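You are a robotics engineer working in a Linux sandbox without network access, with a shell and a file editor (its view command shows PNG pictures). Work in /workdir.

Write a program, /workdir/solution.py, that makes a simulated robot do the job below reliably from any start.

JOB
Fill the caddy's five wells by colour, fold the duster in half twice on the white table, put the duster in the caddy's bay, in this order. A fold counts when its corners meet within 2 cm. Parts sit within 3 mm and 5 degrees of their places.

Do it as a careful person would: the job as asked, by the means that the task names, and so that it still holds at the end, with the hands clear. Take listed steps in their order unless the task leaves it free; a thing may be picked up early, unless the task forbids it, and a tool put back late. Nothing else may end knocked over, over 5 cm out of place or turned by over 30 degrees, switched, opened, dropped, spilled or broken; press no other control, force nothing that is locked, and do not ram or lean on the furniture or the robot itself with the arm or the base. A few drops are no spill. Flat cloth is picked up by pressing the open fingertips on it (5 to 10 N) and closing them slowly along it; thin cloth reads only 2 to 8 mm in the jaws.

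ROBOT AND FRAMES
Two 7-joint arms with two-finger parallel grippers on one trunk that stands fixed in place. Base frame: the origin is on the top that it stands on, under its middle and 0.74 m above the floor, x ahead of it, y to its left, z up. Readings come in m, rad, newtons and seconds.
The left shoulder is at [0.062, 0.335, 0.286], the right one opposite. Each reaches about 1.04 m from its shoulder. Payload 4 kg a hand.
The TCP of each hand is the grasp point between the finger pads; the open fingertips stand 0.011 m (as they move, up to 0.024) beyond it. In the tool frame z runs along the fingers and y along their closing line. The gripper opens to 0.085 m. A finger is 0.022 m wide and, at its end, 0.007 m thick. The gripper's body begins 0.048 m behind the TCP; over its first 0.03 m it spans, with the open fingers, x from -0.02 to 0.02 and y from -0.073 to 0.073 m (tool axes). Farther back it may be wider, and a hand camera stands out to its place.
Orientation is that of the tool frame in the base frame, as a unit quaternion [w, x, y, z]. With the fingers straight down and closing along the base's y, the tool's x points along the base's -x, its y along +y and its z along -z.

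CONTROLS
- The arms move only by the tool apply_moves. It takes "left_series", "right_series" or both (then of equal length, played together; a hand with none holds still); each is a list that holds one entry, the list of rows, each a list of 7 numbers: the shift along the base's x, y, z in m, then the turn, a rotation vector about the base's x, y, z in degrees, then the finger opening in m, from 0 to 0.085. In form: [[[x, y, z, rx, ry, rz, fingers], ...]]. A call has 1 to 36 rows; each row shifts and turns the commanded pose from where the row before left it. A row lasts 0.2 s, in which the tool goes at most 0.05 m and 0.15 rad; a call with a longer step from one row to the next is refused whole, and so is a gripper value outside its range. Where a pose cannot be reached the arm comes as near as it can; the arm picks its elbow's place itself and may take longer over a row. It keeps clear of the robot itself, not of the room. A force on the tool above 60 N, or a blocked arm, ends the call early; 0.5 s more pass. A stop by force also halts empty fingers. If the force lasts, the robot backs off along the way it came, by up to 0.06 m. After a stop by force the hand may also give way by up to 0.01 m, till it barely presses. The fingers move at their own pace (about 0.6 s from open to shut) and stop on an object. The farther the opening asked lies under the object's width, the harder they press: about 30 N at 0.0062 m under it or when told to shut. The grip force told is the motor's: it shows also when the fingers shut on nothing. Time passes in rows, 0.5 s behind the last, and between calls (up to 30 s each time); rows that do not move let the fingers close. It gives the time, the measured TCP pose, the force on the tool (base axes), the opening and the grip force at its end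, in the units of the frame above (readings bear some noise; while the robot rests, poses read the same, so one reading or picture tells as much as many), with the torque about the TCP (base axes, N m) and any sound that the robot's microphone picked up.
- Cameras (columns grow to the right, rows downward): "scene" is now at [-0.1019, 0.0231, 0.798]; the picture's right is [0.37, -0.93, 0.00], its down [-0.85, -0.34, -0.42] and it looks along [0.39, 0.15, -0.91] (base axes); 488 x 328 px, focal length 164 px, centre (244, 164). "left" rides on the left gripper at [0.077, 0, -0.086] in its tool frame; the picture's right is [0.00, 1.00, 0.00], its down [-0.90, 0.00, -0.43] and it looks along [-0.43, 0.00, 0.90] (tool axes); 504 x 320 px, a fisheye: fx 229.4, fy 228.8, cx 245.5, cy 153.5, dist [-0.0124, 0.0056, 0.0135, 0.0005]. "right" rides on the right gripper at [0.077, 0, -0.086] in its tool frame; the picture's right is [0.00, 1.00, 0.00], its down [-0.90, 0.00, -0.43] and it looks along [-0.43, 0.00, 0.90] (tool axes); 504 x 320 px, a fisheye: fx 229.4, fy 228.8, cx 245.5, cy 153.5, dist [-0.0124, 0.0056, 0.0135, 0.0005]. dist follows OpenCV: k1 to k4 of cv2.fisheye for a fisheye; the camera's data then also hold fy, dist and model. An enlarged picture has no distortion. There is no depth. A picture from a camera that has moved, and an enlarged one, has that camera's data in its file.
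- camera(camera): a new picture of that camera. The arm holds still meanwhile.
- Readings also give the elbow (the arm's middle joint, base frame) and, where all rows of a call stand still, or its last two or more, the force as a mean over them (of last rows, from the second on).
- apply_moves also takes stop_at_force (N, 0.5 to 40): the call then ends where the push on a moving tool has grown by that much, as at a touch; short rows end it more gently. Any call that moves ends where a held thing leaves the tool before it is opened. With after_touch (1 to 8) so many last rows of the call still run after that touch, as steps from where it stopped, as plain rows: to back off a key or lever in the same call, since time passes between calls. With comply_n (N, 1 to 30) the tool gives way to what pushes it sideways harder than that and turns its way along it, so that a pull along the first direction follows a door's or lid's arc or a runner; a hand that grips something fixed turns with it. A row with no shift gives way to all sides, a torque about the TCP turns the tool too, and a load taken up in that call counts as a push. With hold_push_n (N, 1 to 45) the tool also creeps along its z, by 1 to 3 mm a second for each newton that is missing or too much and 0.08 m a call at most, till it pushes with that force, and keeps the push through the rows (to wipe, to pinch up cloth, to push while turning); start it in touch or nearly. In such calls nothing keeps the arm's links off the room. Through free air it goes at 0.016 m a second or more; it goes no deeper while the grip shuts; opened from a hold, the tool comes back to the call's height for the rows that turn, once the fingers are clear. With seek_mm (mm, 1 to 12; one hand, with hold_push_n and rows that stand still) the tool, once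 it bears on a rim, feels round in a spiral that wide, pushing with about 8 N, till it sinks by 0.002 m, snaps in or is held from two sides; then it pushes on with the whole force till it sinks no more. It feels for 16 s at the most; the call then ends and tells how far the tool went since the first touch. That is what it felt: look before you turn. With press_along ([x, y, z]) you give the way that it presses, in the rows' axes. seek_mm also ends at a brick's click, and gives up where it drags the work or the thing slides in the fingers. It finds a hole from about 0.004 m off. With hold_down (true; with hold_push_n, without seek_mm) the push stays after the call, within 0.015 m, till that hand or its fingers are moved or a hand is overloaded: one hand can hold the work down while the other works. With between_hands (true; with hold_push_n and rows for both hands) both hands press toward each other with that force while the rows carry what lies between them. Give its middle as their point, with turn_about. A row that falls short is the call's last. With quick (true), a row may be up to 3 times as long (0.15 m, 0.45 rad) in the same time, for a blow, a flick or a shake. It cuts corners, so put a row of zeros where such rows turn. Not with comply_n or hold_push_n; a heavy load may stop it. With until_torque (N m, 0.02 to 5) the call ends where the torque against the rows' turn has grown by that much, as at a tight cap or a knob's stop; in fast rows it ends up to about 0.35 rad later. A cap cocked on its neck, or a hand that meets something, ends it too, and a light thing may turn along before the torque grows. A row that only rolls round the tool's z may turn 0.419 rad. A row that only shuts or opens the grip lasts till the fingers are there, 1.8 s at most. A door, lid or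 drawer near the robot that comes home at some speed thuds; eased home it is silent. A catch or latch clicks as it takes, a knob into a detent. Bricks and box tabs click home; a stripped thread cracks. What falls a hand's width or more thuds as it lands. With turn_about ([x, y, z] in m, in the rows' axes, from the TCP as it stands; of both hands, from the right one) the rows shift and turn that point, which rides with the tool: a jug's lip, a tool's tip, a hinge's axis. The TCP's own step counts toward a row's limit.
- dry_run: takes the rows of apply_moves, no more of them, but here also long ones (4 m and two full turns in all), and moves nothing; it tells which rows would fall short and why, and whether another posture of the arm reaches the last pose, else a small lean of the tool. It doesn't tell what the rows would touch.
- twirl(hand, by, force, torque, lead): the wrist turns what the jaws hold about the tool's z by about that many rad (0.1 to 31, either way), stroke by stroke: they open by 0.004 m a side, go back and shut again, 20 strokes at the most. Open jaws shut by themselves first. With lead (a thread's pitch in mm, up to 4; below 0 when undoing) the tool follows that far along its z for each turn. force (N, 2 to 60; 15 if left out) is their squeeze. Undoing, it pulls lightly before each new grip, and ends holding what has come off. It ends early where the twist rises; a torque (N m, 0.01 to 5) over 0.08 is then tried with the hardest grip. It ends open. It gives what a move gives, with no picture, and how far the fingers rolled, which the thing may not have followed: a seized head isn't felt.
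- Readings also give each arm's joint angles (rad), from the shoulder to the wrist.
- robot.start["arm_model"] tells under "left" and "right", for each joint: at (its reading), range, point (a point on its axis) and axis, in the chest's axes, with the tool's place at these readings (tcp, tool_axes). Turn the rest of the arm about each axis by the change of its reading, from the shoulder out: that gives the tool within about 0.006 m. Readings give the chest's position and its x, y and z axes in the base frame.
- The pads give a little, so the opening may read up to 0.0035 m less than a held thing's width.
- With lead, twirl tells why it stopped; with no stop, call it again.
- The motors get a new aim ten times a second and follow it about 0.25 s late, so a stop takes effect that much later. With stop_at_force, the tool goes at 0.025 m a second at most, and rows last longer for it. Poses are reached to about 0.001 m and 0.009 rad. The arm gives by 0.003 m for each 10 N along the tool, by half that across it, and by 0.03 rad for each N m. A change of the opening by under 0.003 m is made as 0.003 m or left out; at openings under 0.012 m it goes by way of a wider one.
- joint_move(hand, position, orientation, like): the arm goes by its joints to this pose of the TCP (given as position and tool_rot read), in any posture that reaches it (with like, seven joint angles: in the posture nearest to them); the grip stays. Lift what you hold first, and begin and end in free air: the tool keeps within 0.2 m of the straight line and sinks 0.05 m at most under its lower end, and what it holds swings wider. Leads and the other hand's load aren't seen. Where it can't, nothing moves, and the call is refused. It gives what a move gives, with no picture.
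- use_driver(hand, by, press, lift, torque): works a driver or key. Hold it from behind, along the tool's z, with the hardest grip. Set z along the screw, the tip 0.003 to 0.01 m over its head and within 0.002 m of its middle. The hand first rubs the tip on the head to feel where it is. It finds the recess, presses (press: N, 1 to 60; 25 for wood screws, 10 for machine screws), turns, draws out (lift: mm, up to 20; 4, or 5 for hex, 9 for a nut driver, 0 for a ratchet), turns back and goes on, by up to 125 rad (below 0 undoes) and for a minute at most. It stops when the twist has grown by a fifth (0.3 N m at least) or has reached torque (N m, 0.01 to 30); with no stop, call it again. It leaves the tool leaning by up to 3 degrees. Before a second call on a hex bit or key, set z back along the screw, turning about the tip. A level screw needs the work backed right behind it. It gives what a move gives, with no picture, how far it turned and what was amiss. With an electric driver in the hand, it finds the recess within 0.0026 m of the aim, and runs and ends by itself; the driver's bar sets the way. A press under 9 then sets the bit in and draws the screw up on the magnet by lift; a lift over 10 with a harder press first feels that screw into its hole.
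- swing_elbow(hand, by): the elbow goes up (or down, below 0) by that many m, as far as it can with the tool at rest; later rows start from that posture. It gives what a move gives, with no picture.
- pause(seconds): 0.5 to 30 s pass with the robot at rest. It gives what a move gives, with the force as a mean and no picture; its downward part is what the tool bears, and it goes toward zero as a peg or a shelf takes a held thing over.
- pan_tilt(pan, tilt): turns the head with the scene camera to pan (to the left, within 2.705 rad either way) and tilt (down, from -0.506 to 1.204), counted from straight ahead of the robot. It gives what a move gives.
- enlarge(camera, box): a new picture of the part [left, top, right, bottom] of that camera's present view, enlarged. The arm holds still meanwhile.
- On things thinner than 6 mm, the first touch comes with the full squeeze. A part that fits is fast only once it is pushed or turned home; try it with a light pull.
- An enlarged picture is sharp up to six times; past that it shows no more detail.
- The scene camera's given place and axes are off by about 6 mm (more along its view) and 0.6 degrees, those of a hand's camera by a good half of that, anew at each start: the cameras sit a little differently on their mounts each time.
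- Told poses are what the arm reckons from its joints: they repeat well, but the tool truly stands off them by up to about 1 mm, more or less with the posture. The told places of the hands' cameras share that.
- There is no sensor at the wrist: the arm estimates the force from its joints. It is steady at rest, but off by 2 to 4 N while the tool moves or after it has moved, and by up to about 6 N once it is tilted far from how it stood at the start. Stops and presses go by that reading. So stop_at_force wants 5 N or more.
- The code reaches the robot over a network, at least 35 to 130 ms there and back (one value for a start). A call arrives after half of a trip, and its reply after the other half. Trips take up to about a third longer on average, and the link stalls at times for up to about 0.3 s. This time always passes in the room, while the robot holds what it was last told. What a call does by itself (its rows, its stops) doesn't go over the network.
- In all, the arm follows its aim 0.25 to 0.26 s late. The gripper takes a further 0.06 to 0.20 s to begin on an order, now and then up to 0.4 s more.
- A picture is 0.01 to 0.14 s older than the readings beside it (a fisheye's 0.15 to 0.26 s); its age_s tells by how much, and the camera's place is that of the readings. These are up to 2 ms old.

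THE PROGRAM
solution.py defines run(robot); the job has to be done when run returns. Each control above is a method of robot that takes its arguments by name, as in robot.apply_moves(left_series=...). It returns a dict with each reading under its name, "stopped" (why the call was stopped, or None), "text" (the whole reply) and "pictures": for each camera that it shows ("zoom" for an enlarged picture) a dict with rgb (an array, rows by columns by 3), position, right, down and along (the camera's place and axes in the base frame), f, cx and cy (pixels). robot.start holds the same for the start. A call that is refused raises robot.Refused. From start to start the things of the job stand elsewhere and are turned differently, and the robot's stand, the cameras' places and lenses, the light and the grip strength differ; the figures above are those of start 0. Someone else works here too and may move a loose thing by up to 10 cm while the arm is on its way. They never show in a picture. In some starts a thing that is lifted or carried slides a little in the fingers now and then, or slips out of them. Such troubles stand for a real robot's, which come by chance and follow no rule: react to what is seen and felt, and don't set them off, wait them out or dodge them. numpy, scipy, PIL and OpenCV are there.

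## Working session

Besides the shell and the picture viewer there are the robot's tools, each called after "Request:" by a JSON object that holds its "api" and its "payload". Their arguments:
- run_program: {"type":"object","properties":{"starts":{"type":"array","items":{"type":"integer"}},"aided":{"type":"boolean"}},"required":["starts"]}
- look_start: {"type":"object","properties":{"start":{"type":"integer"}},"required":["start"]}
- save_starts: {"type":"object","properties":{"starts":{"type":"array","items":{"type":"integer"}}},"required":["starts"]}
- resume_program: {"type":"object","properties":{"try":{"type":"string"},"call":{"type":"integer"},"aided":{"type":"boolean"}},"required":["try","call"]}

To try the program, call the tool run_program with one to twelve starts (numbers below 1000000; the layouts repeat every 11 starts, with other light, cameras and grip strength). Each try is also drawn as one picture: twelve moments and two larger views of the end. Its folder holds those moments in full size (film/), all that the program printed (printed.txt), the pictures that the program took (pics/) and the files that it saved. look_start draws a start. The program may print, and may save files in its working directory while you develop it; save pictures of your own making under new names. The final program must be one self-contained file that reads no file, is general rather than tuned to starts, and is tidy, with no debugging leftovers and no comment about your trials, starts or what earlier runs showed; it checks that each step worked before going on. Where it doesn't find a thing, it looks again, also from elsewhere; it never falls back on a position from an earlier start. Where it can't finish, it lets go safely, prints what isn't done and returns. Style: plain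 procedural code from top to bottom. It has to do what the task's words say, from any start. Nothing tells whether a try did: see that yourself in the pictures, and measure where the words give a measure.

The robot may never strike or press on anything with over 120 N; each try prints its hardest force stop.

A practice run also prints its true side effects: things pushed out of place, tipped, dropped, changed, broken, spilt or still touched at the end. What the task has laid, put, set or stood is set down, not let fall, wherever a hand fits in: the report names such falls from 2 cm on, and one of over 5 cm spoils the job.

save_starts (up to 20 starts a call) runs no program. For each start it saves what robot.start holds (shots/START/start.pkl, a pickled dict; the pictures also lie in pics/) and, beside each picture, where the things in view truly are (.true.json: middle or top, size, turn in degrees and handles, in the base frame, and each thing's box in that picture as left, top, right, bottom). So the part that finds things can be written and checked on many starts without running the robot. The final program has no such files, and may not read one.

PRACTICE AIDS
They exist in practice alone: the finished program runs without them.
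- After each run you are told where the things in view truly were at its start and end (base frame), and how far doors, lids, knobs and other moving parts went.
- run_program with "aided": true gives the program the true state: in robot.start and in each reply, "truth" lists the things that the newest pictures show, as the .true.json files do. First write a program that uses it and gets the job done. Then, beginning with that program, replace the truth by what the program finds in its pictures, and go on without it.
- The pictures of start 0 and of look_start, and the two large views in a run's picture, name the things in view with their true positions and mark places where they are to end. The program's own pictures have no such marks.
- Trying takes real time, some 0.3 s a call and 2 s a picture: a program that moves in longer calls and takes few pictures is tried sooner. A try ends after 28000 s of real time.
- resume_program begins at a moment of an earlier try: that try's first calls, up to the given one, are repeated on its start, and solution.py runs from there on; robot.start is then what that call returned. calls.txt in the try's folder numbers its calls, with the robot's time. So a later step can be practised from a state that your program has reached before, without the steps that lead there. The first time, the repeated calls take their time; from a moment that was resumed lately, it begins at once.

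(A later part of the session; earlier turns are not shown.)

```bash
cd /workdir && cat src/h_cloth.py
```

```text
# ---------------------------------------------------------------- pinching and laying cloth

# Ways of laying hanging cloth. stops: how far before their end the hands pass, how high, and how far
# they are tipped ahead. The cloth ends from behind to ahead of the hands and half to either side.
KITE = dict(stops=((-0.37, 0.44, 0), (-0.35, 0.4, 0), (0, 0.05, 0)), behind=0.38, ahead=0.03, half=0.07, overhang=-0.06, ease=45)
SHEET = dict(stops=((-0.325, 0.345, 0), (-0.32, 0.322, 0), (-0.26, 0.28, 0), (-0.16, 0.172, 0), (-0.06, 0.072, 0), (0, 0.046, 0)),
             behind=0.294, ahead=0.015, half=0.155, overhang=0.1, ease=30)
FLAPPING = dict(SHEET, stops=((-0.325, 0.385, 0), (-0.322, 0.335, 0)) + SHEET["stops"][2:], ahead=0.04, ease=40)
STRIP = dict(stops=((-0.2, 0.2, 0), (-0.19, 0.175, 0), (-0.13, 0.145, 0), (-0.07, 0.1, 0), (-0.03, 0.05, 0), (0, 0.032, 0)),
             behind=0.15, ahead=0.01, half=0.155, overhang=0.05, ease=15)
PACK = dict(stops=((-0.23, 0.195, 20), (-0.22, 0.17, 20), (-0.16, 0.14, 25), (-0.1, 0.095, 35), (-0.06, 0.058, 40),
                   (-0.035, 0.041, 45), (0, 0.041, 45)), behind=0.155, ahead=0.01, half=0.08, overhang=0.05, ease=0)
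EASINGS = np.array(sorted(itertools.product(range(-30, 31, 10), repeat=2), key=lambda tilt: np.hypot(*tilt)))
LEEWAY = 0.012 * toward(np.arange(0, 360, 90)).T  # how far from its planned place cloth may come to lie
ONE_LAYER_RIDGE, TWO_LAYER_RIDGE, FOUR_LAYER_RIDGE = 0.0014, 0.0029, 0.0046  # the least that the jaws read on them
PINCH = 0.042  # the opening from which one layer is pinched
TIPS = 0.0225  # how far the half-shut fingertips stand beyond the TCP


def fingertips(pose):
    return pose[..., :2] + TIPS * axes_of(pose)[..., :2, 2]


def eased(hand, pose, most):
    """The pose, tilted about the fingertips as little as the arm needs, or None; on the table the jaws stay level."""
    tilts = EASINGS[(np.hypot(*EASINGS.T) <= most) & ((EASINGS[:, 1] == 0) | (pose[2] > 0.045))]
    poses = np.tile(pose, (len(tilts), 1))
    poses[:, 4:6] += tilts
    poses[:, :2] += fingertips(pose) - fingertips(poses)
    poses = poses[posture(hand, poses)[2] > 0.04][:12]
    good = poses[gap_to_robot(hand, poses) > 0.012] if len(poses) else poses
    return good[0] if len(good) else None


def passable(paths, things):
    """Whether the hands can follow the paths, clear of things and of each other."""
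    return (all(fits(hand, poses, things, 0.0, 0.005) for hand, poses in paths.items())
            and (len(paths) < 2 or gap_between(paths).min() > 0.005))


def pinch_poses(hand, spot, closing, opening, slack=0, leans=(0,)):
    """The poses in which the hand can pinch at spot, closing along that heading or slack beside it."""
    poses, things = [], obstacles(duster=False)
    for turn, off, lean in itertools.product((90, -90), sorted({-slack, 0, slack}), leans):
        pose = make_pose(spot, 0.025, closing + turn + off, lean, opening=opening)
        pose = eased(hand, wound(hand, changed(pose, spot - fingertips(pose))), 0 if lean else 20)
        if pose is not None and fits(hand, np.array([pose, changed(pose, z=0.1)]), things, 0.0):
            poses.append(pose)
    return poses


def pinch_choices(*pinches, slack=0, leans=(0,)):
    """All ways in which the hands can make the pinches (spot, closing, opening), one each."""
    choices = []
    for hands in itertools.permutations(HANDS, len(pinches)):
        poses = [pinch_poses(hand, *pinch, slack, leans) for hand, pinch in zip(hands, pinches)]
        choices += [dict(zip(hands, choice)) for choice in itertools.product(*poses)]
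    return [grips for grips in choices if len(grips) < 2 or gap_between(grips).min() > 0.015]


def jaw_line(pose, closing):
    """The way along which the jaws close, taken in the sense of the heading closing."""
    way = toward(pose[3] + 90)
    return way * np.sign(way @ toward(closing))


def carried(grips, place, turn, way, tilt, ease):
    """The grips moved as one, their middle to place, turned and tipped; None if they can't get there.

    In the air the wrists lean apart where they would come too close to each other.
    """
    middle = np.mean([pose[:3] for pose in grips.values()], axis=0)
    turning = tipping(way, tilt) @ Rotation.from_euler("z", turn, degrees=True).as_matrix()
    for splay in (0, 12, 24) if ease and place[2] > 0.06 else (0,):
        moved = {}
        for hand, pose in grips.items():
            new = oriented(changed(pose, (0, 0, 0, turn), opening=0.0), turning @ axes_of(pose))
            new[:3] = place + turning @ (pose[:3] - middle)
            leaning = oriented(new, tipping(unit(new[:2] - place[:2]), splay) @ axes_of(new)) if splay else new
            moved[hand] = eased(hand, changed(leaning, fingertips(new) - fingertips(leaning)), ease)
            if moved[hand] is None:
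                return None
        if len(moved) < 2 or gap_between(moved).min() > 0.012:
            return moved
    return None


def spanned(grips, span):
    """The grips of both hands, moved apart until their fingertips are span from each other."""
    apart = fingertips(grips["left"]) - fingertips(grips["right"])
    shift = (unit(apart) * span - apart) / 2
    return {"left": changed(grips["left"], shift), "right": changed(grips["right"], -shift)}


def in_cloths_way():
    """What the cloth has to keep clear of on the table, as rows (x, y, radius)."""
    things = obstacles(duster=False)
    return np.vstack([robot_feet(), things[:, :3] + np.outer(things[:, 3] > 0.1, [0, 0, 0.03])])


def places_to_lay(lay, way):
    """Where the hands may end so that the cloth lies on the open table, and what each place costs."""
    things = in_cloths_way()[:, None]
    middles = np.array(list(itertools.product(np.arange(0.15, 0.5, 0.012), np.arange(-0.24, 0.25, 0.03))))
    ends = middles + way * (lay["behind"] - lay["ahead"]) / 2
    along, across = (things[..., :2] - ends) @ way, np.abs((things[..., :2] - ends) @ left_of(way))
    good = np.ones(len(ends), bool)
    for behind, gap, overhang in ((lay["behind"], 0.02, -0.016), (-lay["stops"][0][0], 0.0, lay["overhang"])):
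        beyond = np.maximum(np.maximum(-behind - along, along - lay["ahead"]), 0)
        good &= (np.hypot(beyond, np.maximum(across - lay["half"], 0)) - things[..., 2]).min(0) > gap
        good &= ends[:, 0] + max(way[0] * lay["ahead"], -way[0] * behind) + lay["half"] * abs(way[1]) < S["edge"] + overhang
    return ends[good], np.linalg.norm(middles[good] - [min(S["edge"] - 0.175, 0.4), 0], axis=1)


def plan_lay(choices, leads, lay, liked, suits=lambda stop, way: True):
    """Picks grips among the choices and the stops by which they lay the cloth on the table, or None.

    leads are the headings, as the cloth is held now, that may go first; liked(grips) are the best to lay along;
    suits(last stop, way) tells whether the work can go on from where the cloth would then lie.
    """
    options = []
    for direction in range(-180, 180, 15):
        ends, costs = places_to_lay(lay, toward(direction))
        for grips, lead in itertools.product(choices, leads):
            turn = wrap(direction - lead)
            winding = max(abs(pose[3] - bearing(hand, pose)) + 2 * abs(pose[4]) for hand, pose in grips.items())
            cost = 0.0004 * abs(turn) + 0.0002 * winding + 0.002 * np.abs(wrap(direction - np.array(liked(grips)))).min()
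            options += [(cost + extra, grips, turn, toward(direction), end) for end, extra in zip(ends, costs)]
    things, top, failures = obstacles(duster=False), lay["stops"][0][1], collections.Counter()
    for cost, grips, turn, way, end in sorted(options, key=lambda option: option[0]):
        if failures[id(grips), turn] > 15 or sum(failures.values()) > 1200:
            continue
        stops = []
        for back, z, tilt in lay["stops"][::-1]:
            stops.insert(0, carried(grips, at(end + back * way, z), turn, way, tilt, lay["ease"]))
            if stops[0] is None:
                break
        else:
            middle = np.mean([pose[:3] for pose in grips.values()], axis=0)
            heights = [top] if np.linalg.norm(middle[:2] - bay_frame()[0]) < 0.15 else [min(top, 0.3), top / 2]
            lifts = (carried(grips, at(middle, max(middle[2], z)), 0, way, 0, lay["ease"]) for z in heights)
            stops.insert(0, next((lift for lift in lifts if lift), None))
            if stops[0] is not None and not suits(stops[-1], way):
                continue
            if stops[0] is not None and passable(together(grips, stops, 0.05), things):
                trace("plan", cost, turn, way.round(2), end, {hand: pose[3:6] for hand, pose in grips.items()})
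                return {"grips": grips, "stops": stops, "way": way, "turn": turn}
        failures[id(grips), turn] += 1
    trace("no plan", len(choices), len(options))
    return None


def holding(*hands):
    return all(S["aim"][hand][6] == 0 and width(hand) > 0.0006 for hand in hands)


def touch(grips, seen):
    """Sets the fingertips on the cloth in the poses, if it still lies as seen; tells whether they stand there."""
    if not travel_together({hand: changed(pose, z=0.085) for hand, pose in grips.items()}, 0.1, obstacles(duster=False)):
        return False
    if seen and not unmoved(seen):
        return False
    come_down(grips)
    return True


def come_down(grips):
    move_together({hand: changed(pose, z=0.045) for hand, pose in grips.items()})
    for hand in grips:
        move(hand, changed(S["aim"][hand], z=0.005), step=0.004, stop_at_force=5)


def shut_on_cloth(grips, push, drifts):
    """Shuts the pressed fingers slowly along the cloth while the hands drift."""
    starts, shares = dict(S["aim"]), [1, 1, 0.85, 0.7, 0.55, 0.4, 0.25, 0]
    for _ in range(2):
        play({hand: np.array([changed(starts[hand], drifts[hand] * (1 - share) if drifts else (), S["aim"][hand][2], pose[6] * share)
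                              for share in shares]) for hand, pose in grips.items()}, hold_push_n=push, press_along=[0, 0, -1])
        if not S["now"]["stopped"]:
            break
        shares = np.linspace(min(1, max(width(hand) / pose[6] for hand, pose in grips.items())), 0, 4)
    rest()
    trace("pinched", [(hand, round(float(measured(hand)[2]), 4), width(hand)) for hand in grips], push)


def pinch(grips, seen, push, drifts=None):
    """Pinches the cloth in the poses, if it still lies as seen, harder where the jaws come up empty; tells whether they hold it."""
    if not touch(grips, seen):
        return False
    empty = grips
    for tries in range(3):
        if tries:
            move_together({hand: changed(S["aim"][hand], z=0.036, opening=0.012) for hand in empty},
                          {hand: changed(pose, z=0.05) for hand, pose in empty.items()})
            come_down(empty)
        shut_on_cloth(empty, push + 4 * tries, drifts)
        empty = {hand: pose for hand, pose in grips.items() if width(hand) < ONE_LAYER_RIDGE}
        if not empty:
            break
    return holding(*grips)


def spread_fingers(shifts, opening, push):
    """Opens the pressed fingers on the cloth while the hands shift, and lifts them off."""
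    shares = np.append([0] * 5, np.linspace(0, 1, 17))
    play({hand: np.array([changed(S["aim"][hand], share * shift, opening=max(S["aim"][hand][6], share * opening)) for share in shares])
          for hand, shift in shifts.items()}, hold_push_n=push, press_along=[0, 0, -1])
    move_together({hand: changed(S["aim"][hand], z=0.08) for hand in shifts})


def unpinch(outs, opening, back=0.0):
    """Sets pinches down, backing off by that much, and spreads them flat: the finger on the side of out draws away."""
    move_together({hand: changed(S["aim"][hand], -back * out, z=0.032) for hand, out in outs.items()}, step=0.005)
    spread_fingers({hand: (opening / 2 + back) * out for hand, out in outs.items()}, opening, 9)


def effort(grips):
    return sum(np.abs(pose - S["aim"][hand])[:6] @ [300, 300, 0, 1, 3, 3] for hand, pose in grips.items())


def iron(seen, corners):
    """Smooths out what pinches have left in corners: pressed fingers spread along each diagonal, then across it.

    Tells whether the hands could get at the corners.
    """
    for inset, turn, slide in ((0.066, 0, 0.036), (0.036, 90, 0.0)):
        spots = [(corner["tip"] + inset * corner["inward"], heading(corner["inward"]) + turn, 0.08) for corner in corners]
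        choices = pinch_choices(*spots, slack=20)
        if not choices:
            return bool(turn)
        grips = {hand: changed(pose, opening=0.004) for hand, pose in min(choices, key=effort).items()}
        if not touch(grips, None if turn else seen):
            break
        spread_fingers({hand: -slide * corner["inward"] for hand, corner in zip(grips, corners)}, 0.08, 10)
    return True


def uncurl(seen, corners):
    """Takes the curl out of corners: each is pinched along its diagonal and spread flat again.

    Tells whether the hands could get at the corners.
    """
    spots = [(corner["tip"] + (0.019 + PINCH / 2) * corner["inward"], heading(corner["inward"]), PINCH) for corner in corners]
    choices = pinch_choices(*spots) or pinch_choices(*spots, slack=20)
    if not choices:
        return False
    grips = min(choices, key=effort)
    inward = {hand: jaw_line(pose, spot[1]) for (hand, pose), spot in zip(grips.items(), spots)}
    if touch(grips, seen):
        shut_on_cloth(grips, 7, {hand: PINCH / 2 * way for hand, way in inward.items()})
        spread_fingers({hand: -0.0275 * way for hand, way in inward.items()}, 0.055, 7)
        S["uncurled"] += [corner["tip"] for corner in corners]
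    return True


def treat(seen, corners, treatment):
    """Treats two of the corners at once, or else one; tells whether the hands could get at any."""
    return any(treatment(seen, list(some)) for count in (2, 1) for some in itertools.combinations(corners, count))


def slide(seen, corners, suits):
    """Slides the folded duster under pressed fingers to the nearest place whose corners suit; gives its turn, or None."""
    middle, things = corners.mean(0), in_cloths_way()

    def moved(place, turn, share=1.0):
        return middle + share * (place - middle) + turned(corners - middle, share * turn)

    def clear(tips):
        return tips[:, 0].max() < S["edge"] - 0.015 and all(
            (to_segment(things[:, :2], a, b) - things[:, 2]).min() > 0 for a, b in zip(tips, np.roll(tips, 1, axis=0)))

    places = np.array(list(itertools.product(np.arange(0.2, 0.5, 0.02), np.arange(-0.21, 0.28, 0.03))))
    for place, turn in sorted(itertools.product(places, range(-180, 180, 15)),
                              key=lambda goal: np.linalg.norm(goal[0] - middle) + 0.001 * abs(goal[1])):
        if not (all(clear(moved(place, turn, share)) for share in (1, 0.8, 0.6))
                and all(suits(moved(place, turn) + shift) for shift in LEEWAY)):
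            continue
        for hand in sorted(HANDS, key=lambda hand: abs(np.linalg.norm(S["shoulder"][hand][:2] - (place + middle) / 2) - 0.42)):
            yaw = heading((place + middle) / 2 - S["shoulder"][hand][:2])
            start, end = make_pose(middle, 0.02, yaw - turn / 2, opening=0.08), make_pose(place, 0.02, yaw + turn / 2, opening=0.08)
            if passable({hand: line(start, end)}, obstacles(duster=False)):
                trace("slide", hand, middle, place, turn)
                if not touch({hand: start}, seen):
                    return 0
                start = S["aim"][hand]
                play({hand: np.vstack([start, line(start, changed(end, z=start[2]), 0.012, 5.5)])}, hold_push_n=5, press_along=[0, 0, -1])
                move(hand, changed(S["aim"][hand], z=0.09))
                return S["aim"][hand][3] - start[3]
    return None


def follow(plan):
    """Lifts the cloth and lays it by the plan; tells whether it is still held at the end."""
    for stops, step in ((plan["stops"][:2], 0.025), (plan["stops"][2:], 0.018)):
        for _ in range(2):
            arrived = move_together(*stops, step=step)
            hindered = S["now"]["stopped"] and "left the tool" not in S["now"]["stopped"]
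            rest()
            trace("laid", arrived, [width(hand) for hand in plan["grips"]], [(S["aim"][hand] - stops[-1][hand]).round(3) for hand in plan["grips"]] if not arrived else "")
            if hindered or not holding(*plan["grips"]):
                return False
            if arrived:
                break
            stops = stops[-1:]
    S["laid by"] = [pose[:2] for pose in plan["stops"][-1].values()]
    return all(np.abs(S["aim"][hand] - pose)[:3].max() < 0.03 for hand, pose in plan["stops"][-1].items())


def let_go(*hands, opening=0.022):
    """Opens the jaws, draws the fingers off the cloth and lifts the hands."""
    play({hand: np.array([changed(S["aim"][hand], opening=max(opening, S["aim"][hand][6]))] * 3) for hand in hands})
    off = {hand: changed(S["aim"][hand], -0.025 * axes_of(S["aim"][hand])[:, 2]) for hand in hands}
    move_together(off, {hand: changed(pose, (0, 0, 0.045)) for hand, pose in off.items()})


def kite_headings(grips):
    return [90 if "left" in grips else -90]


def put_down():
    """Gets the duster out of the hands, laid on the table, and the arms out of the way."""
    rest()
    held = sorted((hand for hand in HANDS if holding(hand)), key=lambda hand: S["aim"][hand][0])
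    for hand in HANDS:
        now = S["aim"][hand]
        if hand not in held[:1] and now[2] < 0.35:
            let_go(hand)
        elif hand not in held[:1]:
            grip(hand, 0.03)
    if held:
        hand = held[0]
        if S["aim"][hand][2] > 0.07:
            park(other(hand))
            plan = plan_lay([{hand: S["aim"][hand]}], range(0, 360, 45), KITE, kite_headings)
            if plan is None or not follow(plan):
                move(hand, changed(S["aim"][hand], z=0.06), stop_at_force=10)
        let_go(hand)
    park(*HANDS)
```

```bash
cd /workdir && cat src/i_fold.py src/z_run.py dev/hook.py
```

```text
# ---------------------------------------------------------------- spreading the duster
# A site is a place to pinch: its spot, the heading from the outer finger to the inner one, which stays
# where it is, the turn that lines the pinch up afterwards, and whether it takes a corner.


def end_site(seen, run, sign, angle):
    """The site nearest to a stretch of hem's first (sign 1) or last end (-1) that closes at angle to the hem, or None."""
    points, ways, free = run["points"][::sign], sign * run["ways"][::sign], run["free"][::sign]
    tips = [corner["tip"] for corner in seen["corners"] if corner["clear"] > 0.8 and np.linalg.norm(corner["tip"] - points[0]) < 0.035
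            and corner["inward"] @ toward(heading(ways[0]) + 45 * sign) > 0.9]
    extra = int(np.linalg.norm(points[0] - tips[0]) / PACE) if tips else 0
    if tips:
        points = np.vstack([np.linspace(tips[0], points[0], extra, endpoint=False), points])
        ways, free = np.pad(ways, ((extra, 0), (0, 0)), "edge"), np.pad(free, (extra, 0), "edge")
    along, inward = PINCH * toward(angle)
    count = int(along / PACE)
    for k in range(8 if tips else 5, len(points) - count - 4):
        if free[k - 4:k + count + 5].min() > 0.025 + inward:
            way, closing = ways[k + count // 2], heading(ways[k + count // 2]) + sign * angle
            return {"spot": points[k] + 0.015 * sign * left_of(way) + PINCH / 2 * toward(closing), "closing": closing, "way": way,
                    "corner": bool(tips) and k < 12, "start": (k - extra) * PACE, "used": along + 0.011 * inward / PINCH, "angle": angle}
    return None


def hem_holds(seen, runs):
    """Pairs of sites on one stretch of hem, with the span of cloth between them, the most promising first."""
    holds = []
    for run in runs:
        ends = ([end_site(seen, run, sign, angle) for angle in (0, 20, 45)] for sign in (1, -1))
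        for a, b in itertools.product(*([site for site in sites if site] for sites in ends)):
            length, chord = len(run["points"]) * PACE - a["start"] - b["start"], b["spot"] - a["spot"]
            span = min(length - a["used"] - b["used"] - 0.006, np.linalg.norm(chord) + 0.01)
            merit = length + sum(0.08 * site["corner"] - 0.0003 * abs(site["angle"] - S["variant"] * site["corner"]) for site in (a, b))
            if span > (0.115 if a["corner"] or b["corner"] else 0.15):
                sites = [dict(site, twist=wrap(heading(sign * chord) - heading(site["way"]))) for site, sign in ((a, 1), (b, -1))]
                holds.append((merit, sites, span))
    return [hold[1:] for hold in sorted(holds, key=lambda hold: -hold[0])]


def rim_holds(seen, corners):
    """Pairs of sites at one of the corners and far from it on the duster's rim, with the span of cloth between them."""
    inner, shade = (ndimage.distance_transform_edt(seen["patch"]) * FINE > 0.012) * 1.0, ndimage.gaussian_filter(seen["shade"], 1)
    holds = []
    for (rank, corner), length in itertools.product(enumerate(corners), (0.24, 0.21)):
        first, offs = corner["tip"] + 0.022 * corner["inward"], np.arange(-60, 61, 2)
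        rays = first + np.arange(0.03, length, 0.002)[:, None, None] * toward(heading(corner["inward"]) + offs).T
        shades = read_map(seen, shade, rays)
        offs = offs[(read_map(seen, inner, rays).min(0) > 0.5) & (np.abs(shades[2:] - shades[:-2]).max(0) < 0.16)]
        for off, order in ((offs[0], 1), (offs[-1], -1)) if len(offs) else ():
            closing = heading(corner["inward"]) + off
            sites = [{"spot": first + PINCH / 2 * toward(closing), "closing": closing, "corner": True, "twist": 0},
                     {"spot": first + (length - PINCH / 2) * toward(closing), "closing": closing + 180, "corner": False, "twist": 0}]
            holds.append((length - 0.002 * off * order - 0.1 * rank, sites[::order], length - 2 * PINCH - 0.006))
    return [hold[1:] for hold in sorted(holds, key=lambda hold: -hold[0])]


def clear_corners(seen):
    """The corners that show well enough to be pinched, the best first."""
    return sorted((corner for corner in seen["corners"] if corner["clear"] > 0.85 and corner["depth"] > 0.04),
                  key=lambda corner: -corner["clear"] - 0.15 * corner["bare"] - 4 * min(corner["depth"], 0.06))


def ends_of(seen):
    """The two ends of the duster as it lies, where its corners tend to be, the more pointed one first."""
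    cloth, outline = seen["places"][seen["patch"]], outline_of(seen)[0][::4]
    apart = np.linalg.norm(outline[:, None] - outline, axis=2)
    tips = outline[list(np.unravel_index(np.argmax(apart), apart.shape))]
    near = [cloth[np.linalg.norm(cloth - tip, axis=1) < 0.07] for tip in tips]
    return [{"tip": tips[k], "inward": unit(near[k].mean(0) - tips[k]), "depth": 0.056, "bare": 1.0}
            for k in np.argsort([len(points) for points in near])]


def near_any(corner, spots):
    return any(np.linalg.norm(corner["tip"] - spot) < 0.08 for spot in spots)


def single_sites(seen, runs):
    """Sites by which one hand can draw the duster out: corners and ends, then hem, then the cloth round its middle."""
    corners = sorted(clear_corners(seen) + ends_of(seen), key=lambda corner: corner["bare"] < 0.6 or near_any(corner, S["laid by"]))
    sites = [{"spot": corner["tip"] + min(0.04, corner["depth"] - 0.016) * corner["inward"], "closing": heading(corner["inward"]),
              "corner": True, "end": "clear" not in corner} for corner in corners]
    ends = [end_site(seen, run, sign, 0) for run in sorted(runs, key=lambda run: -len(run["points"])) for sign in (1, -1)]
    sites += sorted((site for site in ends if site), key=lambda site: not site["corner"])
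    cloth = seen["places"][ndimage.binary_erosion(seen["patch"], iterations=12)]
    middle = cloth.mean(0)
    long, short = np.linalg.svd(cloth[::20] - middle, full_matrices=False)[2]
    for way in (long, -long, short, -short):
        spot = cloth[np.argmin(np.linalg.norm(cloth - middle - 0.7 * ((cloth - middle) @ way).max() * way, axis=1))]
        sites += [{"spot": spot, "closing": heading(-way) + turn, "corner": False} for turn in (90, 0)]
    return [dict(site, twist=0) for site in sites]


def tried(sites):
    """Whether these sites have been tried in vain since the duster was last laid."""
    return any(len(earlier) == len(sites) and all(np.linalg.norm(a["spot"] - b["spot"]) < 0.01 and abs(wrap(a["closing"] - b["closing"])) < 20
                                                  for a, b in zip(earlier, sites)) for earlier in S["tried"])


def lay_by(seen, sites, span=None):
    """Pinches the duster at one or two sites, lets it hang and draws it out on the table; tells if there was a way to try."""
    def as_held(grips):
        held = {hand: changed(pose, (*PINCH / 2 * jaw_line(pose, site["closing"]), 0, site["twist"]), opening=0.0)
                for (hand, pose), site in zip(grips.items(), sites)}
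        return spanned(held, span) if span else held

    if not span:
        lay, leads, liked = KITE, [heading(sites[0]["spot"] - seen["places"][seen["patch"]].mean(0))], kite_headings
    else:
        lay, leads, liked = FLAPPING, [heading(sites[1]["spot"] - sites[0]["spot"]) - 90], lambda grips: [0, 180]
        if all(site["corner"] for site in sites):
            inset = 0.015 + PINCH * np.sin(np.radians(min(site["angle"] for site in sites)))
            lay = dict(SHEET, ahead=inset, behind=SIDE - inset)
    for slack, leans in ((0, (0,)), (20, (0,)), (0, (-20, 0, 20)))[:4 - len(sites)]:
        choices = pinch_choices(*((site["spot"], site["closing"], PINCH) for site in sites), slack=slack, leans=leans)
        choices = [(grips, as_held(grips)) for grips in choices]
        choices = [(grips, held) for grips, held in choices if not span or gap_between(held).min() > 0.012]
        plan = plan_lay([held for _, held in choices], leads, lay, liked) if choices else None
        if plan:
            break
    else:
        return False
    grips = next(grips for grips, held in choices if held is plan["grips"])
    inward = {hand: jaw_line(pose, site["closing"]) for (hand, pose), site in zip(grips.items(), sites)}
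    trace("sites", [(site["spot"].round(3).tolist(), round(site["closing"]), site.get("angle", "e" if site.get("end") else "r" if span else None), site["corner"], round(site["twist"])) for site in sites], span, slack, leans)
    S["tried"].append(sites)
    if pinch(grips, seen, 10, {hand: PINCH / 2 * way for hand, way in inward.items()}):
        S["shares"] = S["shares"] + [share_open(seen)] if span else []
        S["uncurled"] = []
        if follow(plan):
            S["tried"].clear()
    at_corner = [hand for hand, site in zip(grips, sites) if site["corner"] and holding(hand) and S["aim"][hand][2] < 0.06]
    others = [hand for hand in grips if hand not in at_corner and S["aim"][hand][2] < 0.06]
    if others:
        move_together({hand: changed(S["aim"][hand], z=min(S["aim"][hand][2], 0.038)) for hand in others})
        let_go(*others, opening=0.03)
    if at_corner:
        unpinch({hand: -turned(inward[hand], S["aim"][hand][3] - grips[hand][3]) for hand in at_corner}, 0.07, 0.012)
        S["uncurled"] += [S["aim"][hand][:2] for hand in at_corner]
    return True


def spread(seen):
    """Makes one move toward a flat duster: by two places on its rim while that opens it further, else by one."""
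    runs, shares, ends = hem_runs(seen), S["shares"] + [share_open(seen)], ends_of(seen)
    patience = 5 if shares[-1] > 0.85 else 3
    holds = []
    if len(shares) <= patience or max(shares[-patience:]) > max(shares[:-patience]) + 0.03:
        corners = [corner for corner in clear_corners(seen) if corner["bare"] > 0.6]
        if np.linalg.norm(ends[0]["tip"] - ends[1]["tip"]) > 0.35:
            corners += [end for end in ends if not near_any(end, [corner["tip"] for corner in corners])]
        corners.sort(key=lambda corner: not near_any(corner, S["laid by"]))
        holds = hem_holds(seen, runs)[:9] + (rim_holds(seen, corners)[:8] if shares[-1] > 0.3 else [])
    holds += [([site], None) for site in single_sites(seen, runs)]
    if not any(lay_by(seen, *hold) for hold in holds if not tried(hold[0])):
        if not S["tried"]:
            raise Stuck("the duster can't be pinched where it lies")
        S["tried"].clear()


# ---------------------------------------------------------------- folding the duster

def plan_first_fold(seen):
    """The plan to lift a flat duster by the middles of two facing edges and lay it doubled, or None."""
    def leaves_room(stop, way):
        middle, half = np.mean([pose[:2] for pose in stop.values()], axis=0) + 0.01 * way, SIDE / 2 * left_of(way)
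        strip = middle + np.array([-half, half, half - SIDE / 2 * way, -half - SIDE / 2 * way])
        return all(crease_choices(strip + shift) for shift in LEEWAY)

    for a, b in creases_of(seen):
        leads = heading(b["spot"] - a["spot"]) + np.array([90, -90])
        choices = pinch_choices(*((edge["spot"] + 0.016 * edge["inward"], leads[0], 0.04) for edge in (a, b)))
        plan = plan_lay(choices, leads, STRIP, lambda grips: [180], leaves_room)
        if plan:
            return dict(plan, stops=[spanned(stop, SIDE - 0.035) for stop in plan["stops"]])
    return None


def first_fold(seen, plan):
    """Makes the first fold; gives the way that its back faces, or None."""
    if pinch(plan["grips"], seen, 7) and follow(plan):
        let_go(*HANDS)
        S["uncurled"] = []
        return {"way": plan["way"]}
    return None


def open_corners(seen, corners):
    """The two corners of the doubled duster at which its own corners lie, judged."""
    return [judged(seen, corners[k], unit(unit(corners[k - 1] - corners[k]) + unit(corners[k - 3] - corners[k]))) for k in (2, 3)]


def crease_choices(corners):
    """All ways in which the hands can pinch the doubled duster at the middles of its folded and its open edge."""
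    back, front = (corners[0] + corners[1]) / 2, (corners[2] + corners[3]) / 2
    out, along = unit(back - front), heading(corners[1] - corners[0] + corners[2] - corners[3])
    return pinch_choices((back - 0.0095 * out, along, 0.05), (front + 0.017 * out, along, 0.05), leans=(8,))


def plan_second_fold(corners):
    choices = crease_choices(corners)
    return plan_lay(choices, heading(corners[1] - corners[0]) + np.array([0, 180]), PACK, lambda grips: [90, -90]) if choices else None


def second_fold(seen, corners, plan, push):
    """Pinches both layers at the middles of the doubled duster's long edges and lays it fourfold.

    Gives the way that its back faces and which of the back's corners is the closed one, or None.
    """
    if not (pinch(plan["grips"], seen, push) and min(width(hand) for hand in HANDS) > TWO_LAYER_RIDGE):
        if all(S["aim"][hand][2] < 0.045 for hand in HANDS):
            spread_fingers({hand: np.zeros(2) for hand in HANDS}, 0.07, 9)
        return None
    if not follow(plan):
        return None
    let_go(*HANDS)
    middle = np.mean([S["aim"][hand][:2] for hand in HANDS], axis=0)
    away = carried(plan["grips"], at(middle - 0.06 * plan["way"], 0.2), plan["turn"], plan["way"], 10, 0)
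    move_together(away or plan["stops"][1], step=0.04)
    return {"way": plan["way"], "closed": int(turned(corners[1] - corners[0], plan["turn"]) @ plan["way"] < 0)}


def neat(seen, way, folds):
    """The corners of the duster, its back facing way, if it lies neatly folded that many times; else None."""
    corners = folded_corners(seen, way)
    if corners is None:
        return None
    sides = sides_of(corners)
    trace("neat", folds, sides, share_open(seen))
    over = sides - np.array([SIDE / folds, SIDE / 2] * 2)
    return corners if -0.025 < over.min() and over.max() < 0.02 else None


# ---------------------------------------------------------------- into the bay

# The hand's way along a diagonal of the bay: how far past its middle, how high, and how far it is tipped ahead.
INTO_BAY = ((-0.11, 0.2, 0), (-0.11, 0.155, 0), (-0.075, 0.125, 0), (-0.025, 0.09, -10), (-0.003, 0.072, -25),
            (-0.002, 0.05, -25), (0.005, 0.04, 0))


def stops_in_bay(pose, out):
    """The way and the stops by which the hand, holding the pack in pose with its free corners toward out, lays it in the bay."""
    hand, (middle, (along, away)) = S["near"], bay_frame()
    for way in (unit(along - away), unit(-along - away), unit(along + away), unit(away - along)):
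        turn = wound(hand, make_pose(middle, 0.1, pose[3] + heading(way) - heading(out)))[3] - pose[3]
        upright = {hand: make_pose(pose, pose[2], pose[3])}
        stops = [carried(upright, at(middle + ahead * way, z), turn, way, tilt, 30) for ahead, z, tilt in INTO_BAY]
        if None not in stops:
            opened = {hand: changed(stops[-1][hand], OPEN / 2 * way, z=0.06, opening=OPEN)}
            if passable(together(stops[0], stops[1:]), obstacles(duster=False)) and passable(together(stops[-1], [opened]), obstacles(duster=False)):
                return way, stops
    return None, None


def plan_into_bay(corners, closed):
    """The pinch through all four layers, just inside the pack's free corners, from which it can be laid in the bay; or None."""
    tip = corners[closed - 2]
    out = unit(tip - corners[closed])
    options = []
    for pose in pinch_poses(S["near"], tip - 0.068 * out, heading(out), 0.08):
        way, stops = stops_in_bay(pose, out)
        if stops:
            last = stops[-1][S["near"]]
            options.append((abs(last[3] - pose[3]) + 3 * abs(last[4]) + 200 * (way @ bay_frame()[1][1] > 0), {"pose": pose, "out": out}))
    return min(options, key=lambda option: option[0])[1] if options else None


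def put_in_bay(seen, plan, push):
    """Carries the pack by its free corners to the bay and lays it in; gives the way that they face, or None."""
    hand, out = S["near"], plan["out"]
    if not pinch({hand: plan["pose"]}, seen, push):
        return None
    held = S["aim"][hand]
    move(hand, changed(held, -0.005 * out, z=0.06), step=0.012)
    rest(1.0)
    trace("raised", width(hand))
    if width(hand) < FOUR_LAYER_RIDGE:
        move(hand, changed(held, z=0.04), step=0.012)
        unpinch({hand: out}, OPEN)
        return None
    move_together(carried({hand: held}, at(held[:2] - 0.06 * out, 0.2), 0, out, 0, 30), step=0.015)
    for _ in range(3):
        (way, stops), before, things = stops_in_bay(plan["pose"], out), bay_frame()[0], obstacles(duster=False)
        things[:, 2] += 0.07 * (things[:, 3] < 0.5)
        if not (stops and holding(hand) and travel(hand, stops[0][hand], load=0.16, least=0.2, step=0.025, things=things)):
            return None
        rest()
        trace("over the bay", way, width(hand), stops[-1][hand])
        if not follow_caddy(look(hand)) or np.linalg.norm(bay_frame()[0] - before) < 0.005:
            break
    if not (holding(hand) and move_together(*stops[1:], step=0.015)):
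        return None
    unpinch({hand: way}, OPEN)
    return {"way": way}


def see_in_bay():
    """Maps the duster in the bay with the near hand's camera."""
    hand = S["near"]
    if not any(view(hand, at(bay_frame()[0], 0), distance, 10, (0, 30, -30, 60, -60)) for distance in (0.33, 0.42)):
        raise Stuck("the duster can't be checked in the bay")
    follow_caddy(look(hand))
    middle = bay_frame()[0]
    return map_duster(look(hand, around(middle, 0.17)), around(middle, 0.14)[:, :2], 0.012)


def lies_in_bay(seen, way):
    """Whether the duster lies folded within the bay's walls, its free corners toward way."""
    middle, axes = bay_frame()
    inside = np.all(np.abs((seen["places"][seen["patch"]] - middle) @ axes.T) < BAY / 2 + 0.005, axis=1)
    trace("in bay", inside.mean(), (seen["places"][seen["patch"]].mean(0) - middle) @ axes.T)
    return seen["patch"].any() and neat(seen, way, 2) is not None and inside.mean() > 0.98


def flattened(seen, own, folds):
    """Irons or uncurls those of the duster's own corners that need it; tells whether there were any."""
    rough = [corner for corner in own if corner["lies"] == "rough"]
    if folds == 0 and (len(own) < 4 or any(corner["lies"] == "hidden" for corner in own)):
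        return False
    if folds == 0 and S["ironings"] < 2 and treat(seen, rough, iron):
        S["ironings"] += 1
        return True
    return treat(seen, [corner for corner in (rough if folds else own) if not near_any(corner, S["uncurled"])], uncurl)


def fold_duster():
    S.update({"heap": np.zeros((0, 4)), "tried": [], "shares": [], "laid by": [], "uncurled": [], "ironings": 0})
    folds, laid, push = 0, None, 15
    for _ in range(120):
        put_down()
        seen = see_duster(0.002 + 0.003 * folds)
        corners = neat(seen, laid["way"], folds) if folds else None
        folds = 0 if corners is None else folds
        own = sheet_corners(seen) if folds == 0 else open_corners(seen, corners) if folds == 1 else []
        trace("round", folds, share_open(seen), [corner["lies"] for corner in own])
        if flattened(seen, own, folds):
            continue
        if folds == 0:
            plan = plan_first_fold(seen) if [corner["lies"] for corner in own] == ["flat"] * 4 else None
            if plan is None:
                spread(seen)
                S["ironings"] = 0
                continue
        else:
            planner = plan_second_fold if folds == 1 else lambda tips: plan_into_bay(tips, laid["closed"])
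            plan = planner(corners)
            if plan is None:
                turn = slide(seen, corners, planner)
                if turn is None:
                    raise Stuck("the arms have no room to go on with the folded duster")
                laid["way"] = turned(laid["way"], turn)
                continue
        trace("fold", folds + 1)
        done = first_fold(seen, plan) if folds == 0 else second_fold(seen, corners, plan, push) if folds == 1 else put_in_bay(seen, plan, push)
        push = 15 if done else min(push + 4, 27)
        if done:
            folds, laid, S["shares"] = folds + 1, done, []
        if folds == 3:
            seen = see_in_bay()
            if lies_in_bay(seen, laid["way"]):
                put_down()
                return
            folds = 0
            if seen["patch"].any():
                spread(seen)
    raise Stuck("the duster is not folded and in the bay")
# ---------------------------------------------------------------- the job

def begin(robot):
    start = robot.start
    S.clear()
    S.update(robot=robot, now=start, aim={}, shoulder={}, lens={}, white={}, wells={}, loose={}, filled=set(),
             mount={camera: np.zeros(6) for camera in HANDS + ("scene",)},
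             tall=np.zeros((0, 4)), heap=np.zeros((0, 4)))
    S["ruled out"] = []
    for hand in HANDS:
        joints = np.array(start["arm_model"][hand]["point"]) + start["chest position"]
        S["shoulder"][hand] = at(joints[0], joints[1, 2])
        S["aim"][hand] = make_pose((0, 0), 0, 0)
        resync(hand)
        S["lens"][hand] = prepare(start["pictures"][hand], hand)
        S["lens"][hand].update(tcp=np.array(start[hand + "_position"]), tool=measured_axes(hand))
    S["white"].clear()


def run(robot):
    begin(robot)
    try:
        for hand in HANDS:
            now = S["aim"][hand]
            move(hand, changed(now, z=0.39))
            if abs(S["now"][hand + "_joint angles"][2]) > 0.5:
                move(hand, changed(now, (min(0, 0.38 - now[0]), 0), z=0.41))
                unwind(hand)
            park(hand)
        S["now"] = robot.pan_tilt(pan=0.0, tilt=1.2)
        S["lens"]["scene"] = look("scene")
        table = look("scene", [[x, y, 0] for x in (-0.2, 0.8) for y in (-0.75, 0.75)])
        survey_table(table)
        locate_caddy()
        trace("wells", S["wells"])
        calibrate_on_wells()
        trace("wells", S["wells"], S["mount"][S["near"]])
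        survey(PARTS)
        calibrate_on_parts()
        survey_table(table)
        fill_wells()
        park(S["near"])
        dump("wells")
        fold_duster()
    except Stuck as trouble:
        print("Not done:", trouble)


# ---- practice only
import time as _time
_LOG = open("log.txt", "w")
_T = {"t": 0, "n": 0, "truth": {}, "t0": _time.time()}
np.set_printoptions(precision=4, suppress=True, linewidth=200)
def trace(*a):
    print("[%d %.0fs]" % (_T["n"], _T["t"]), *[round(float(x), 4) if isinstance(x, (float, np.floating)) else x for x in a], file=_LOG, flush=True)
class _Robot:
    def __init__(self, robot):
        self._r = robot; self.start = robot.start; self.Refused = robot.Refused
        self._see(robot.start)
    def _see(self, r):
        _T["t"] = r.get("time_s", _T["t"])
        for t in r.get("truth", []) or []:
            old = _T["truth"].get(t["name"])
            _T["truth"][t["name"]] = t
    def __getattr__(self, name):
        def call(**kw):
            try:
                r = getattr(self._r, name)(**kw)
            except self._r.Refused as e:
                trace("REFUSED", name, str(e)[:300]); raise
            _T["n"] += 1
            self._see(r)
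            if name == "dry_run":
                if "fall short" in r["text"]: trace("DRY", r["text"][:200])
            elif r.get("stopped") and "stop_at_force" not in kw: trace("STOP", name, r["stopped"][:150])
            elif name == "apply_moves":
                extra = [l for l in r["text"].split("\n") if "short" in l or "sound" in l or "heard" in l]
                if extra: trace("NOTE", extra)
            if name in ("camera", "enlarge") and "truth" in r:
                import json
                with open("truth.jsonl", "a") as f: f.write(json.dumps({"n": _T["n"], "t": _T["t"], "pos": [float(x) for x in list(r["pictures"].values())[0]["position"]], "truth": r["truth"]}) + "\n")
            return r
        return call
def dump(name):
    import pickle
    def slim(p): return {k: v for k, v in p.items() if k not in ("hsv", "balanced") and k not in HUES}
    d = {k: v for k, v in S.items() if k not in ("robot", "landmarks", "head saw")}
    d["lens"] = {k: slim(v) for k, v in S["lens"].items()}
    d["calls"] = _T["n"]
    pickle.dump(d, open(name + ".pkl", "wb"))
def _note(tag, pic):
    import pickle
    _T["k"] = _T.get("k", 0) + 1
    cv2.imwrite("s%02d_%s.png" % (_T["k"], tag), pic["rgb"][:, :, ::-1])
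    t = _T["truth"].get("duster", {})
    c = np.array(t.get("own_corners", np.zeros((4, 3)))); d = np.linalg.norm(c[:, None] - c, axis=2)
    trace("TRUE", _T["k"], tag, (c * 1000).round().astype(int).tolist(), t.get("lies_open"), "dist", np.sort(d[np.triu_indices(4, 1)] * 1000).round().astype(int).tolist())
    pickle.dump((tag, {k: v for k, v in pic.items() if k not in ("hsv", "balanced") and k not in HUES}, t, S["white"].get(pic["camera"])), open("s%02d.pk" % _T["k"], "wb"))
_map_duster = map_duster
def map_duster(pic, spots, z):
    _note("seen", pic); dump("at%d" % _T["n"]); return _map_duster(pic, spots, z)
_run = run
def run(robot):
    try:
        _run(_Robot(robot))
    finally:
        dump("end")
        trace("END wall", _time.time() - _T["t0"], "cpu", _time.process_time())
_fold_duster, _see_duster = fold_duster, see_duster
_CAP = 1100
def _start():
    import os, re
    m = re.search(r"start(\d+)", os.getcwd())
    return int(m[1]) if m else int(abs(S["shoulder"]["left"][2] + S["edge"] + S["wells"]["red"][0]) * 1e6)
def fold_duster():
    n = _start(); _T["cloth"] = _T["t"]
    S["variant"], S["variant2"] = 20 * (n % 2), (n // 2) % 2
    trace("variants", __import__("os").getcwd(), n, S["variant"], S["variant2"])
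    _fold_duster()
def see_duster(z=0.002):
    seen = _see_duster(z)
    if _T["t"] - _T.get("cloth", _T["t"]) > _CAP: raise Stuck("practice time is up")
    return seen
```

```bash
cd /workdir && cat dev/t5.py dev/q1.py dev/ed.py dev/lib.py dev/resume.py; cat dev/seq.py; ls /tmp/touch.pkl
```

```text
__name__='x'
exec(open('/workdir/dev/tv.py').read())
import re
def trace(*a): pass
cases=[]
for f in sorted(glob.glob('/workdir/runs/072*/log.txt')):
    L=open(f).read().split('\n')
    for i,l in enumerate(L):
        if '] sites' in l:
            nxt=next((m for m in L[i+1:] if 'pinched' in m or 'TRUE' in m),'')
            call=int(l[1:].split()[0])
            cases.append((os.path.dirname(f),call,'TRUE' in nxt,max(int(re.search(r'TRUE (\d+)',m)[1]) for m in L[:i] if 'TRUE' in m)))
print(len(cases),sum(c[2] for c in cases))
rec={}
def pinch(grips,seen,push=7,drifts=None): rec['grips']=grips; return False
def let_go(*a,**k): pass
def move_together(*a,**k): pass
out=[]
for d,call,bad,k in cases:
    if not bad: continue
    S.clear(); S.update(pickle.load(open(f'{d}/at{call}.pkl','rb')))
    p,t=loadpk(f'{d}/s{k:02d}.pk'); spots=MAP[duster_patch(p,MAP,0.002)]
    seen=map_duster(p,spots,0.002); rec.clear(); spread(seen)
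    g={h:changed(q,z=0.085) for h,q in rec['grips'].items()}; things=obstacles(duster=False)
    ways={h:route(h,S['aim'][h],q,(0,0,0),things,0.0,0.1) for h,q in g.items()}
    print(d[-7:],k,{h:q[:6].round(2).tolist() for h,q in g.items()},'gap',gap_between(g).round(3) if len(g)>1 else None,{h:w is not None for h,w in ways.items()},end=' ')
    if len(g)==2 and all(w is not None for w in ways.values()): print('joint',gap_between(padded({h:paced(w,0.042) for h,w in ways.items()})[0]).min().round(3),end='')
    print(); out.append((dict(S),rec['grips']))
pickle.dump(out,open('/tmp/touch.pkl','wb'))
__name__='x'
exec(open('/workdir/dev/tv.py').read())
import random,time; random.seed(int(sys.argv[1]))
files=sorted(glob.glob('/workdir/runs/%s*/s*.pk'%(sys.argv[2] if len(sys.argv)>2 else '065_'))); random.shuffle(files)
ims=[]; size=370; rec={}
def pinch(grips,seen,push=7,drifts=None): rec['grips']=grips; rec['drifts']=drifts; return False
def trace(*a):
    if a[0] in('sites','plan'): rec[a[0]]=a[1:]
    if a[0]=='no plan': rec['no']=rec.get('no',0)+1
def let_go(*a,**k): pass
def move_together(*a,**k): pass
for f in files:
    if int(f[-5:-3])>int(sys.argv[3]): continue
    d=pickle.load(open(os.path.dirname(f)+'/wells.pkl','rb')); S.clear(); S.update(d); S['heap']=np.zeros((0,4)); S['tried']=[]; S['variant']=20*(len(ims)%2); S.update({'shares':[],'laid by':[],'uncurled':[]})
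    p,t=loadpk(f)
    if (from_above(p,p['hsv'][...,2],MAP,0,1)<0.15).sum()>8: continue
    spots=MAP[duster_patch(p,MAP,0.002)]
    if len(spots)<50: continue
    seen=map_duster(p,spots,0.002); rec.clear(); t0=time.time()
    try: spread(seen)
    except Stuck as e: print(e)
    print(f[23:-3],round(time.time()-t0,1),rec.get('no'),rec.get('sites'),rec.get('plan',[0]*4)[1:4])
    im=draw(seen,t,[],'',size=size); mid=seen['places'][seen['patch']].mean(0)
    px=lambda q: tuple(int(round(v)) for v in ((np.asarray(q)[:2]-mid+0.22)/(0.44/size))[::-1])
    for run in hem_runs(seen):
        for q,w,fr in zip(run['points'],run['ways'],run['free']):
            cv2.circle(im,px(q-0.005*left_of(w)),1,(0,0,255) if fr>0.03 else (255,0,255),-1)
    for hand,pose in rec.get('grips',{}).items():
        w=unit(rec['drifts'][hand]); c=fingertips(pose)
        for s,col in ((1,(0,0,0)),(-1,(255,255,255))): cv2.line(im,px(c+s*w*0.0245-0.011*left_of(w)),px(c+s*w*0.0245+0.011*left_of(w)),col,4)
        cv2.putText(im,hand[0],px(c),0,0.5,(0,255,255),1)
    cv2.putText(im,f[23:-3],(3,14),0,0.5,(0,255,255),1)
    ims.append(im)
    if len(ims)==20: break
save('m',grid(ims,5))
def sub(path, old, new, count=1):
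    path='/workdir/src/'+path if '/' not in path else path
    s=open(path).read()
    assert s.count(old)>=1, (path, old[:60])
    open(path,'w').write(s.replace(old,new,count))
def between(path, a, b, new):
    path='/workdir/src/'+path if '/' not in path else path
    s=open(path).read(); i=s.index(a); j=s.index(b,i) if b else len(s)
    open(path,'w').write(s[:i]+new+s[j:])
B,G,H,I,F,Z='b_arm.py','g_duster.py','h_cloth.py','i_fold.py','f_wells.py','z_run.py'
import json,glob,pickle,os,sys
for f in sorted(glob.glob('/workdir/src/*.py')): exec(compile(open(f).read(),f,'exec'))
def reset():
    S['mount']={c:np.zeros(6) for c in ('left','right','scene')}; S['white']={}
reset()
def load(png,camera=None):
    j=json.load(open(png[:-4]+'.json')); j['rgb']=cv2.imread(png)[:,:,::-1].copy()
    camera=camera or ('scene' if j['position'][2]>0.75 else 'left')
    return prepare(j,camera)
def save(name,im):
    if im.dtype!=np.uint8: im=(np.clip(im,0,1)*255).astype(np.uint8)
    cv2.imwrite('/workdir/pics/'+name+'.png',im[:,:,::-1] if im.ndim==3 else im)
def grid(ims,cols):
    H=max(i.shape[0] for i in ims);W=max(i.shape[1] for i in ims)
    cols=min(cols,len(ims));rows=(len(ims)+cols-1)//cols
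    m=np.zeros((rows*H,cols*W,3),np.uint8)
    for k,i in enumerate(ims):
        if i.dtype!=np.uint8: i=(np.clip(i,0,1)*255).astype(np.uint8)
        if i.ndim==2: i=np.dstack([i]*3)
        r,c=divmod(k,cols);m[r*H:r*H+i.shape[0],c*W:c*W+i.shape[1]]=i
    return m
def trace(*a): pass
def loadpk(f):
    tag,pic,t,white=pickle.load(open(f,'rb'))
    S['white'][pic['camera']]=white; pose=pic['pose']
    p=prepare({k:v for k,v in pic.items() if k not in HUES},pic['camera']); p['pose']=pose; return p,t

# ---- practice only: go on from a saved state
def restore(robot):
    import glob, pickle
    for f in ["/workdir/runs/" + r for r in open("/workdir/dev/states.txt").read().split()]:
        try: d = pickle.load(open(f, "rb"))
        except Exception: continue
        n = d.get("now")
        if n and abs(n["time_s"] - robot.start["time_s"]) < 4 and all(np.allclose(n[h + "_position"], robot.start[h + "_position"], atol=0.002) for h in HANDS):
            S.clear(); S.update(d); S["robot"] = robot; S["now"] = robot.start
            _T["n"] = d["calls"]; trace("restored", f)
            return
    raise RuntimeError("no state at %s" % robot.start["time_s"])
def run(robot):
    restore(robot)
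    try:
        experiment()
    except Stuck as trouble:
        print("Not done:", trouble)
def true_corners():
    return np.array(_T["truth"]["duster"]["own_corners"])
def shot(tag, camera="scene", points=None):
    if points is None and camera == "scene": points = [[x, y, 0] for x in (0.03, 0.5) for y in (-0.33, 0.33)]
    pic = look(camera, points)
    _T["k"] = _T.get("k", 0) + 1
    cv2.imwrite("s%02d_%s.png" % (_T["k"], tag), pic["rgb"][:, :, ::-1])
    t = _T["truth"].get("duster", {})
    trace("shot", _T["k"], tag, t.get("own_corners"), t.get("lies_open"), t.get("top_z"))
    import pickle
    pickle.dump((tag, {k: v for k, v in pic.items() if k not in ("hsv", "balanced")}, t, S["white"].get(camera)), open("s%02d.pk" % _T["k"], "wb"))
    return pic
def adopt(robot, f):
    import pickle
    d = pickle.load(open("/workdir/runs/" + f + "/end.pkl", "rb"))
    S.clear(); S.update(d); S["robot"] = robot; S["now"] = robot.start
    rest()
    for h in HANDS:
        S["aim"][h] = make_pose((0, 0), 0, 0, opening=S["now"][h + "_width"] if S["now"][h + "_width"] > 0.012 and S["now"][h + "_grip_force"] < 5 else 0.0); resync(h)
def run(robot):
    names = open("/workdir/dev/states.txt").read().split()
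    if names[0] == "adopt": adopt(robot, names[1])
    else: restore(robot)
    try:
        experiment()
    except Stuck as trouble:
        print("Not done:", trouble)
import sys,re,glob,os
dirs=[]
for a in sys.argv[1:]: dirs+=sorted([os.path.basename(d) for d in glob.glob('/workdir/runs/'+a+'*')],key=lambda d:(d[:3],int(d.split('start')[1])))
for d in dirs:
    out=[]
    for l in open(f'/workdir/runs/{d}/log.txt'):
        m=re.search(r'TRUE (\d+) seen .*\]\] ([\d.None]+) dist (.*)',l)
        if m:
            out.append(f"| {m[1]}:{m[2]}"); last=l
        elif 'variants' in l: out.append(l.split()[1]+' V'+''.join(l.split()[-2:]))
        elif '] round' in l:
            f=l.split('round ')[1][0]; s=''.join(w[0] for w in re.findall(r"'(\w+)'",l)).upper()
            out.append((f'N{f}' if f!='0' else '')+s)
            if f!='0' or len(s)==4:
                c=eval(re.search(r'(\[\[.*\]\])',last)[1]); ds=eval(last.split('dist ')[1]); out.append('z'+'.'.join(str(q[2]) for q in c)+('' if f=='0' else ' d%d,%d'%tuple(ds[:2]) if f=='1' else ' d%d'%ds[-1]))
        elif 'in bay' in l: out.append('INBAY d%d'%eval(last.split('dist ')[1])[-1])
        elif '] sites' in l:
            ss=re.findall(r"\], -?\d+, '?(\w+)'?, (\w+), -?\d+\)",l); sp=re.search(r'\)\] (\S+)',l)[1]
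            out.append('+'.join(('c' if c=='True' else 'h')+(a if a!='None' else '') for a,c in ss)+('' if sp=='None' else '/%d'%(float(sp)*1000)))
        elif '] fold ' in l: out.append('FOLD'+l.split()[-1])
        elif '] unwind' in l: out.append('UW')
        elif '] slide' in l: out.append('SLIDE')
        elif 'clamp' in l: out.append('cl'+l.split()[3][3:])
        elif 'raised' in l: out.append('BAY')
        elif 'STOP' in l: out.append('STOP('+('drop' if 'left the tool' in l else 'force' if 'force' in l else '?')+')')
        elif 'pinched' in l:
            w=[float(x) for x in re.findall(r', ([\d.]+)\)',l)]
            out.append('P'+','.join('%d'%round(x*1e4) for x in w))
        elif 'laid False' in l: out.append('LAIDX')
        elif 'hard to park' in l: out.append('PARK')
        elif 'END' in l: out.append(l.split()[1]+' wall %d cpu %d'%(float(l.split()[4]),float(l.split()[6])))
    print(d,' '.join(o for o in out if o)); print()
/tmp/touch.pkl
```

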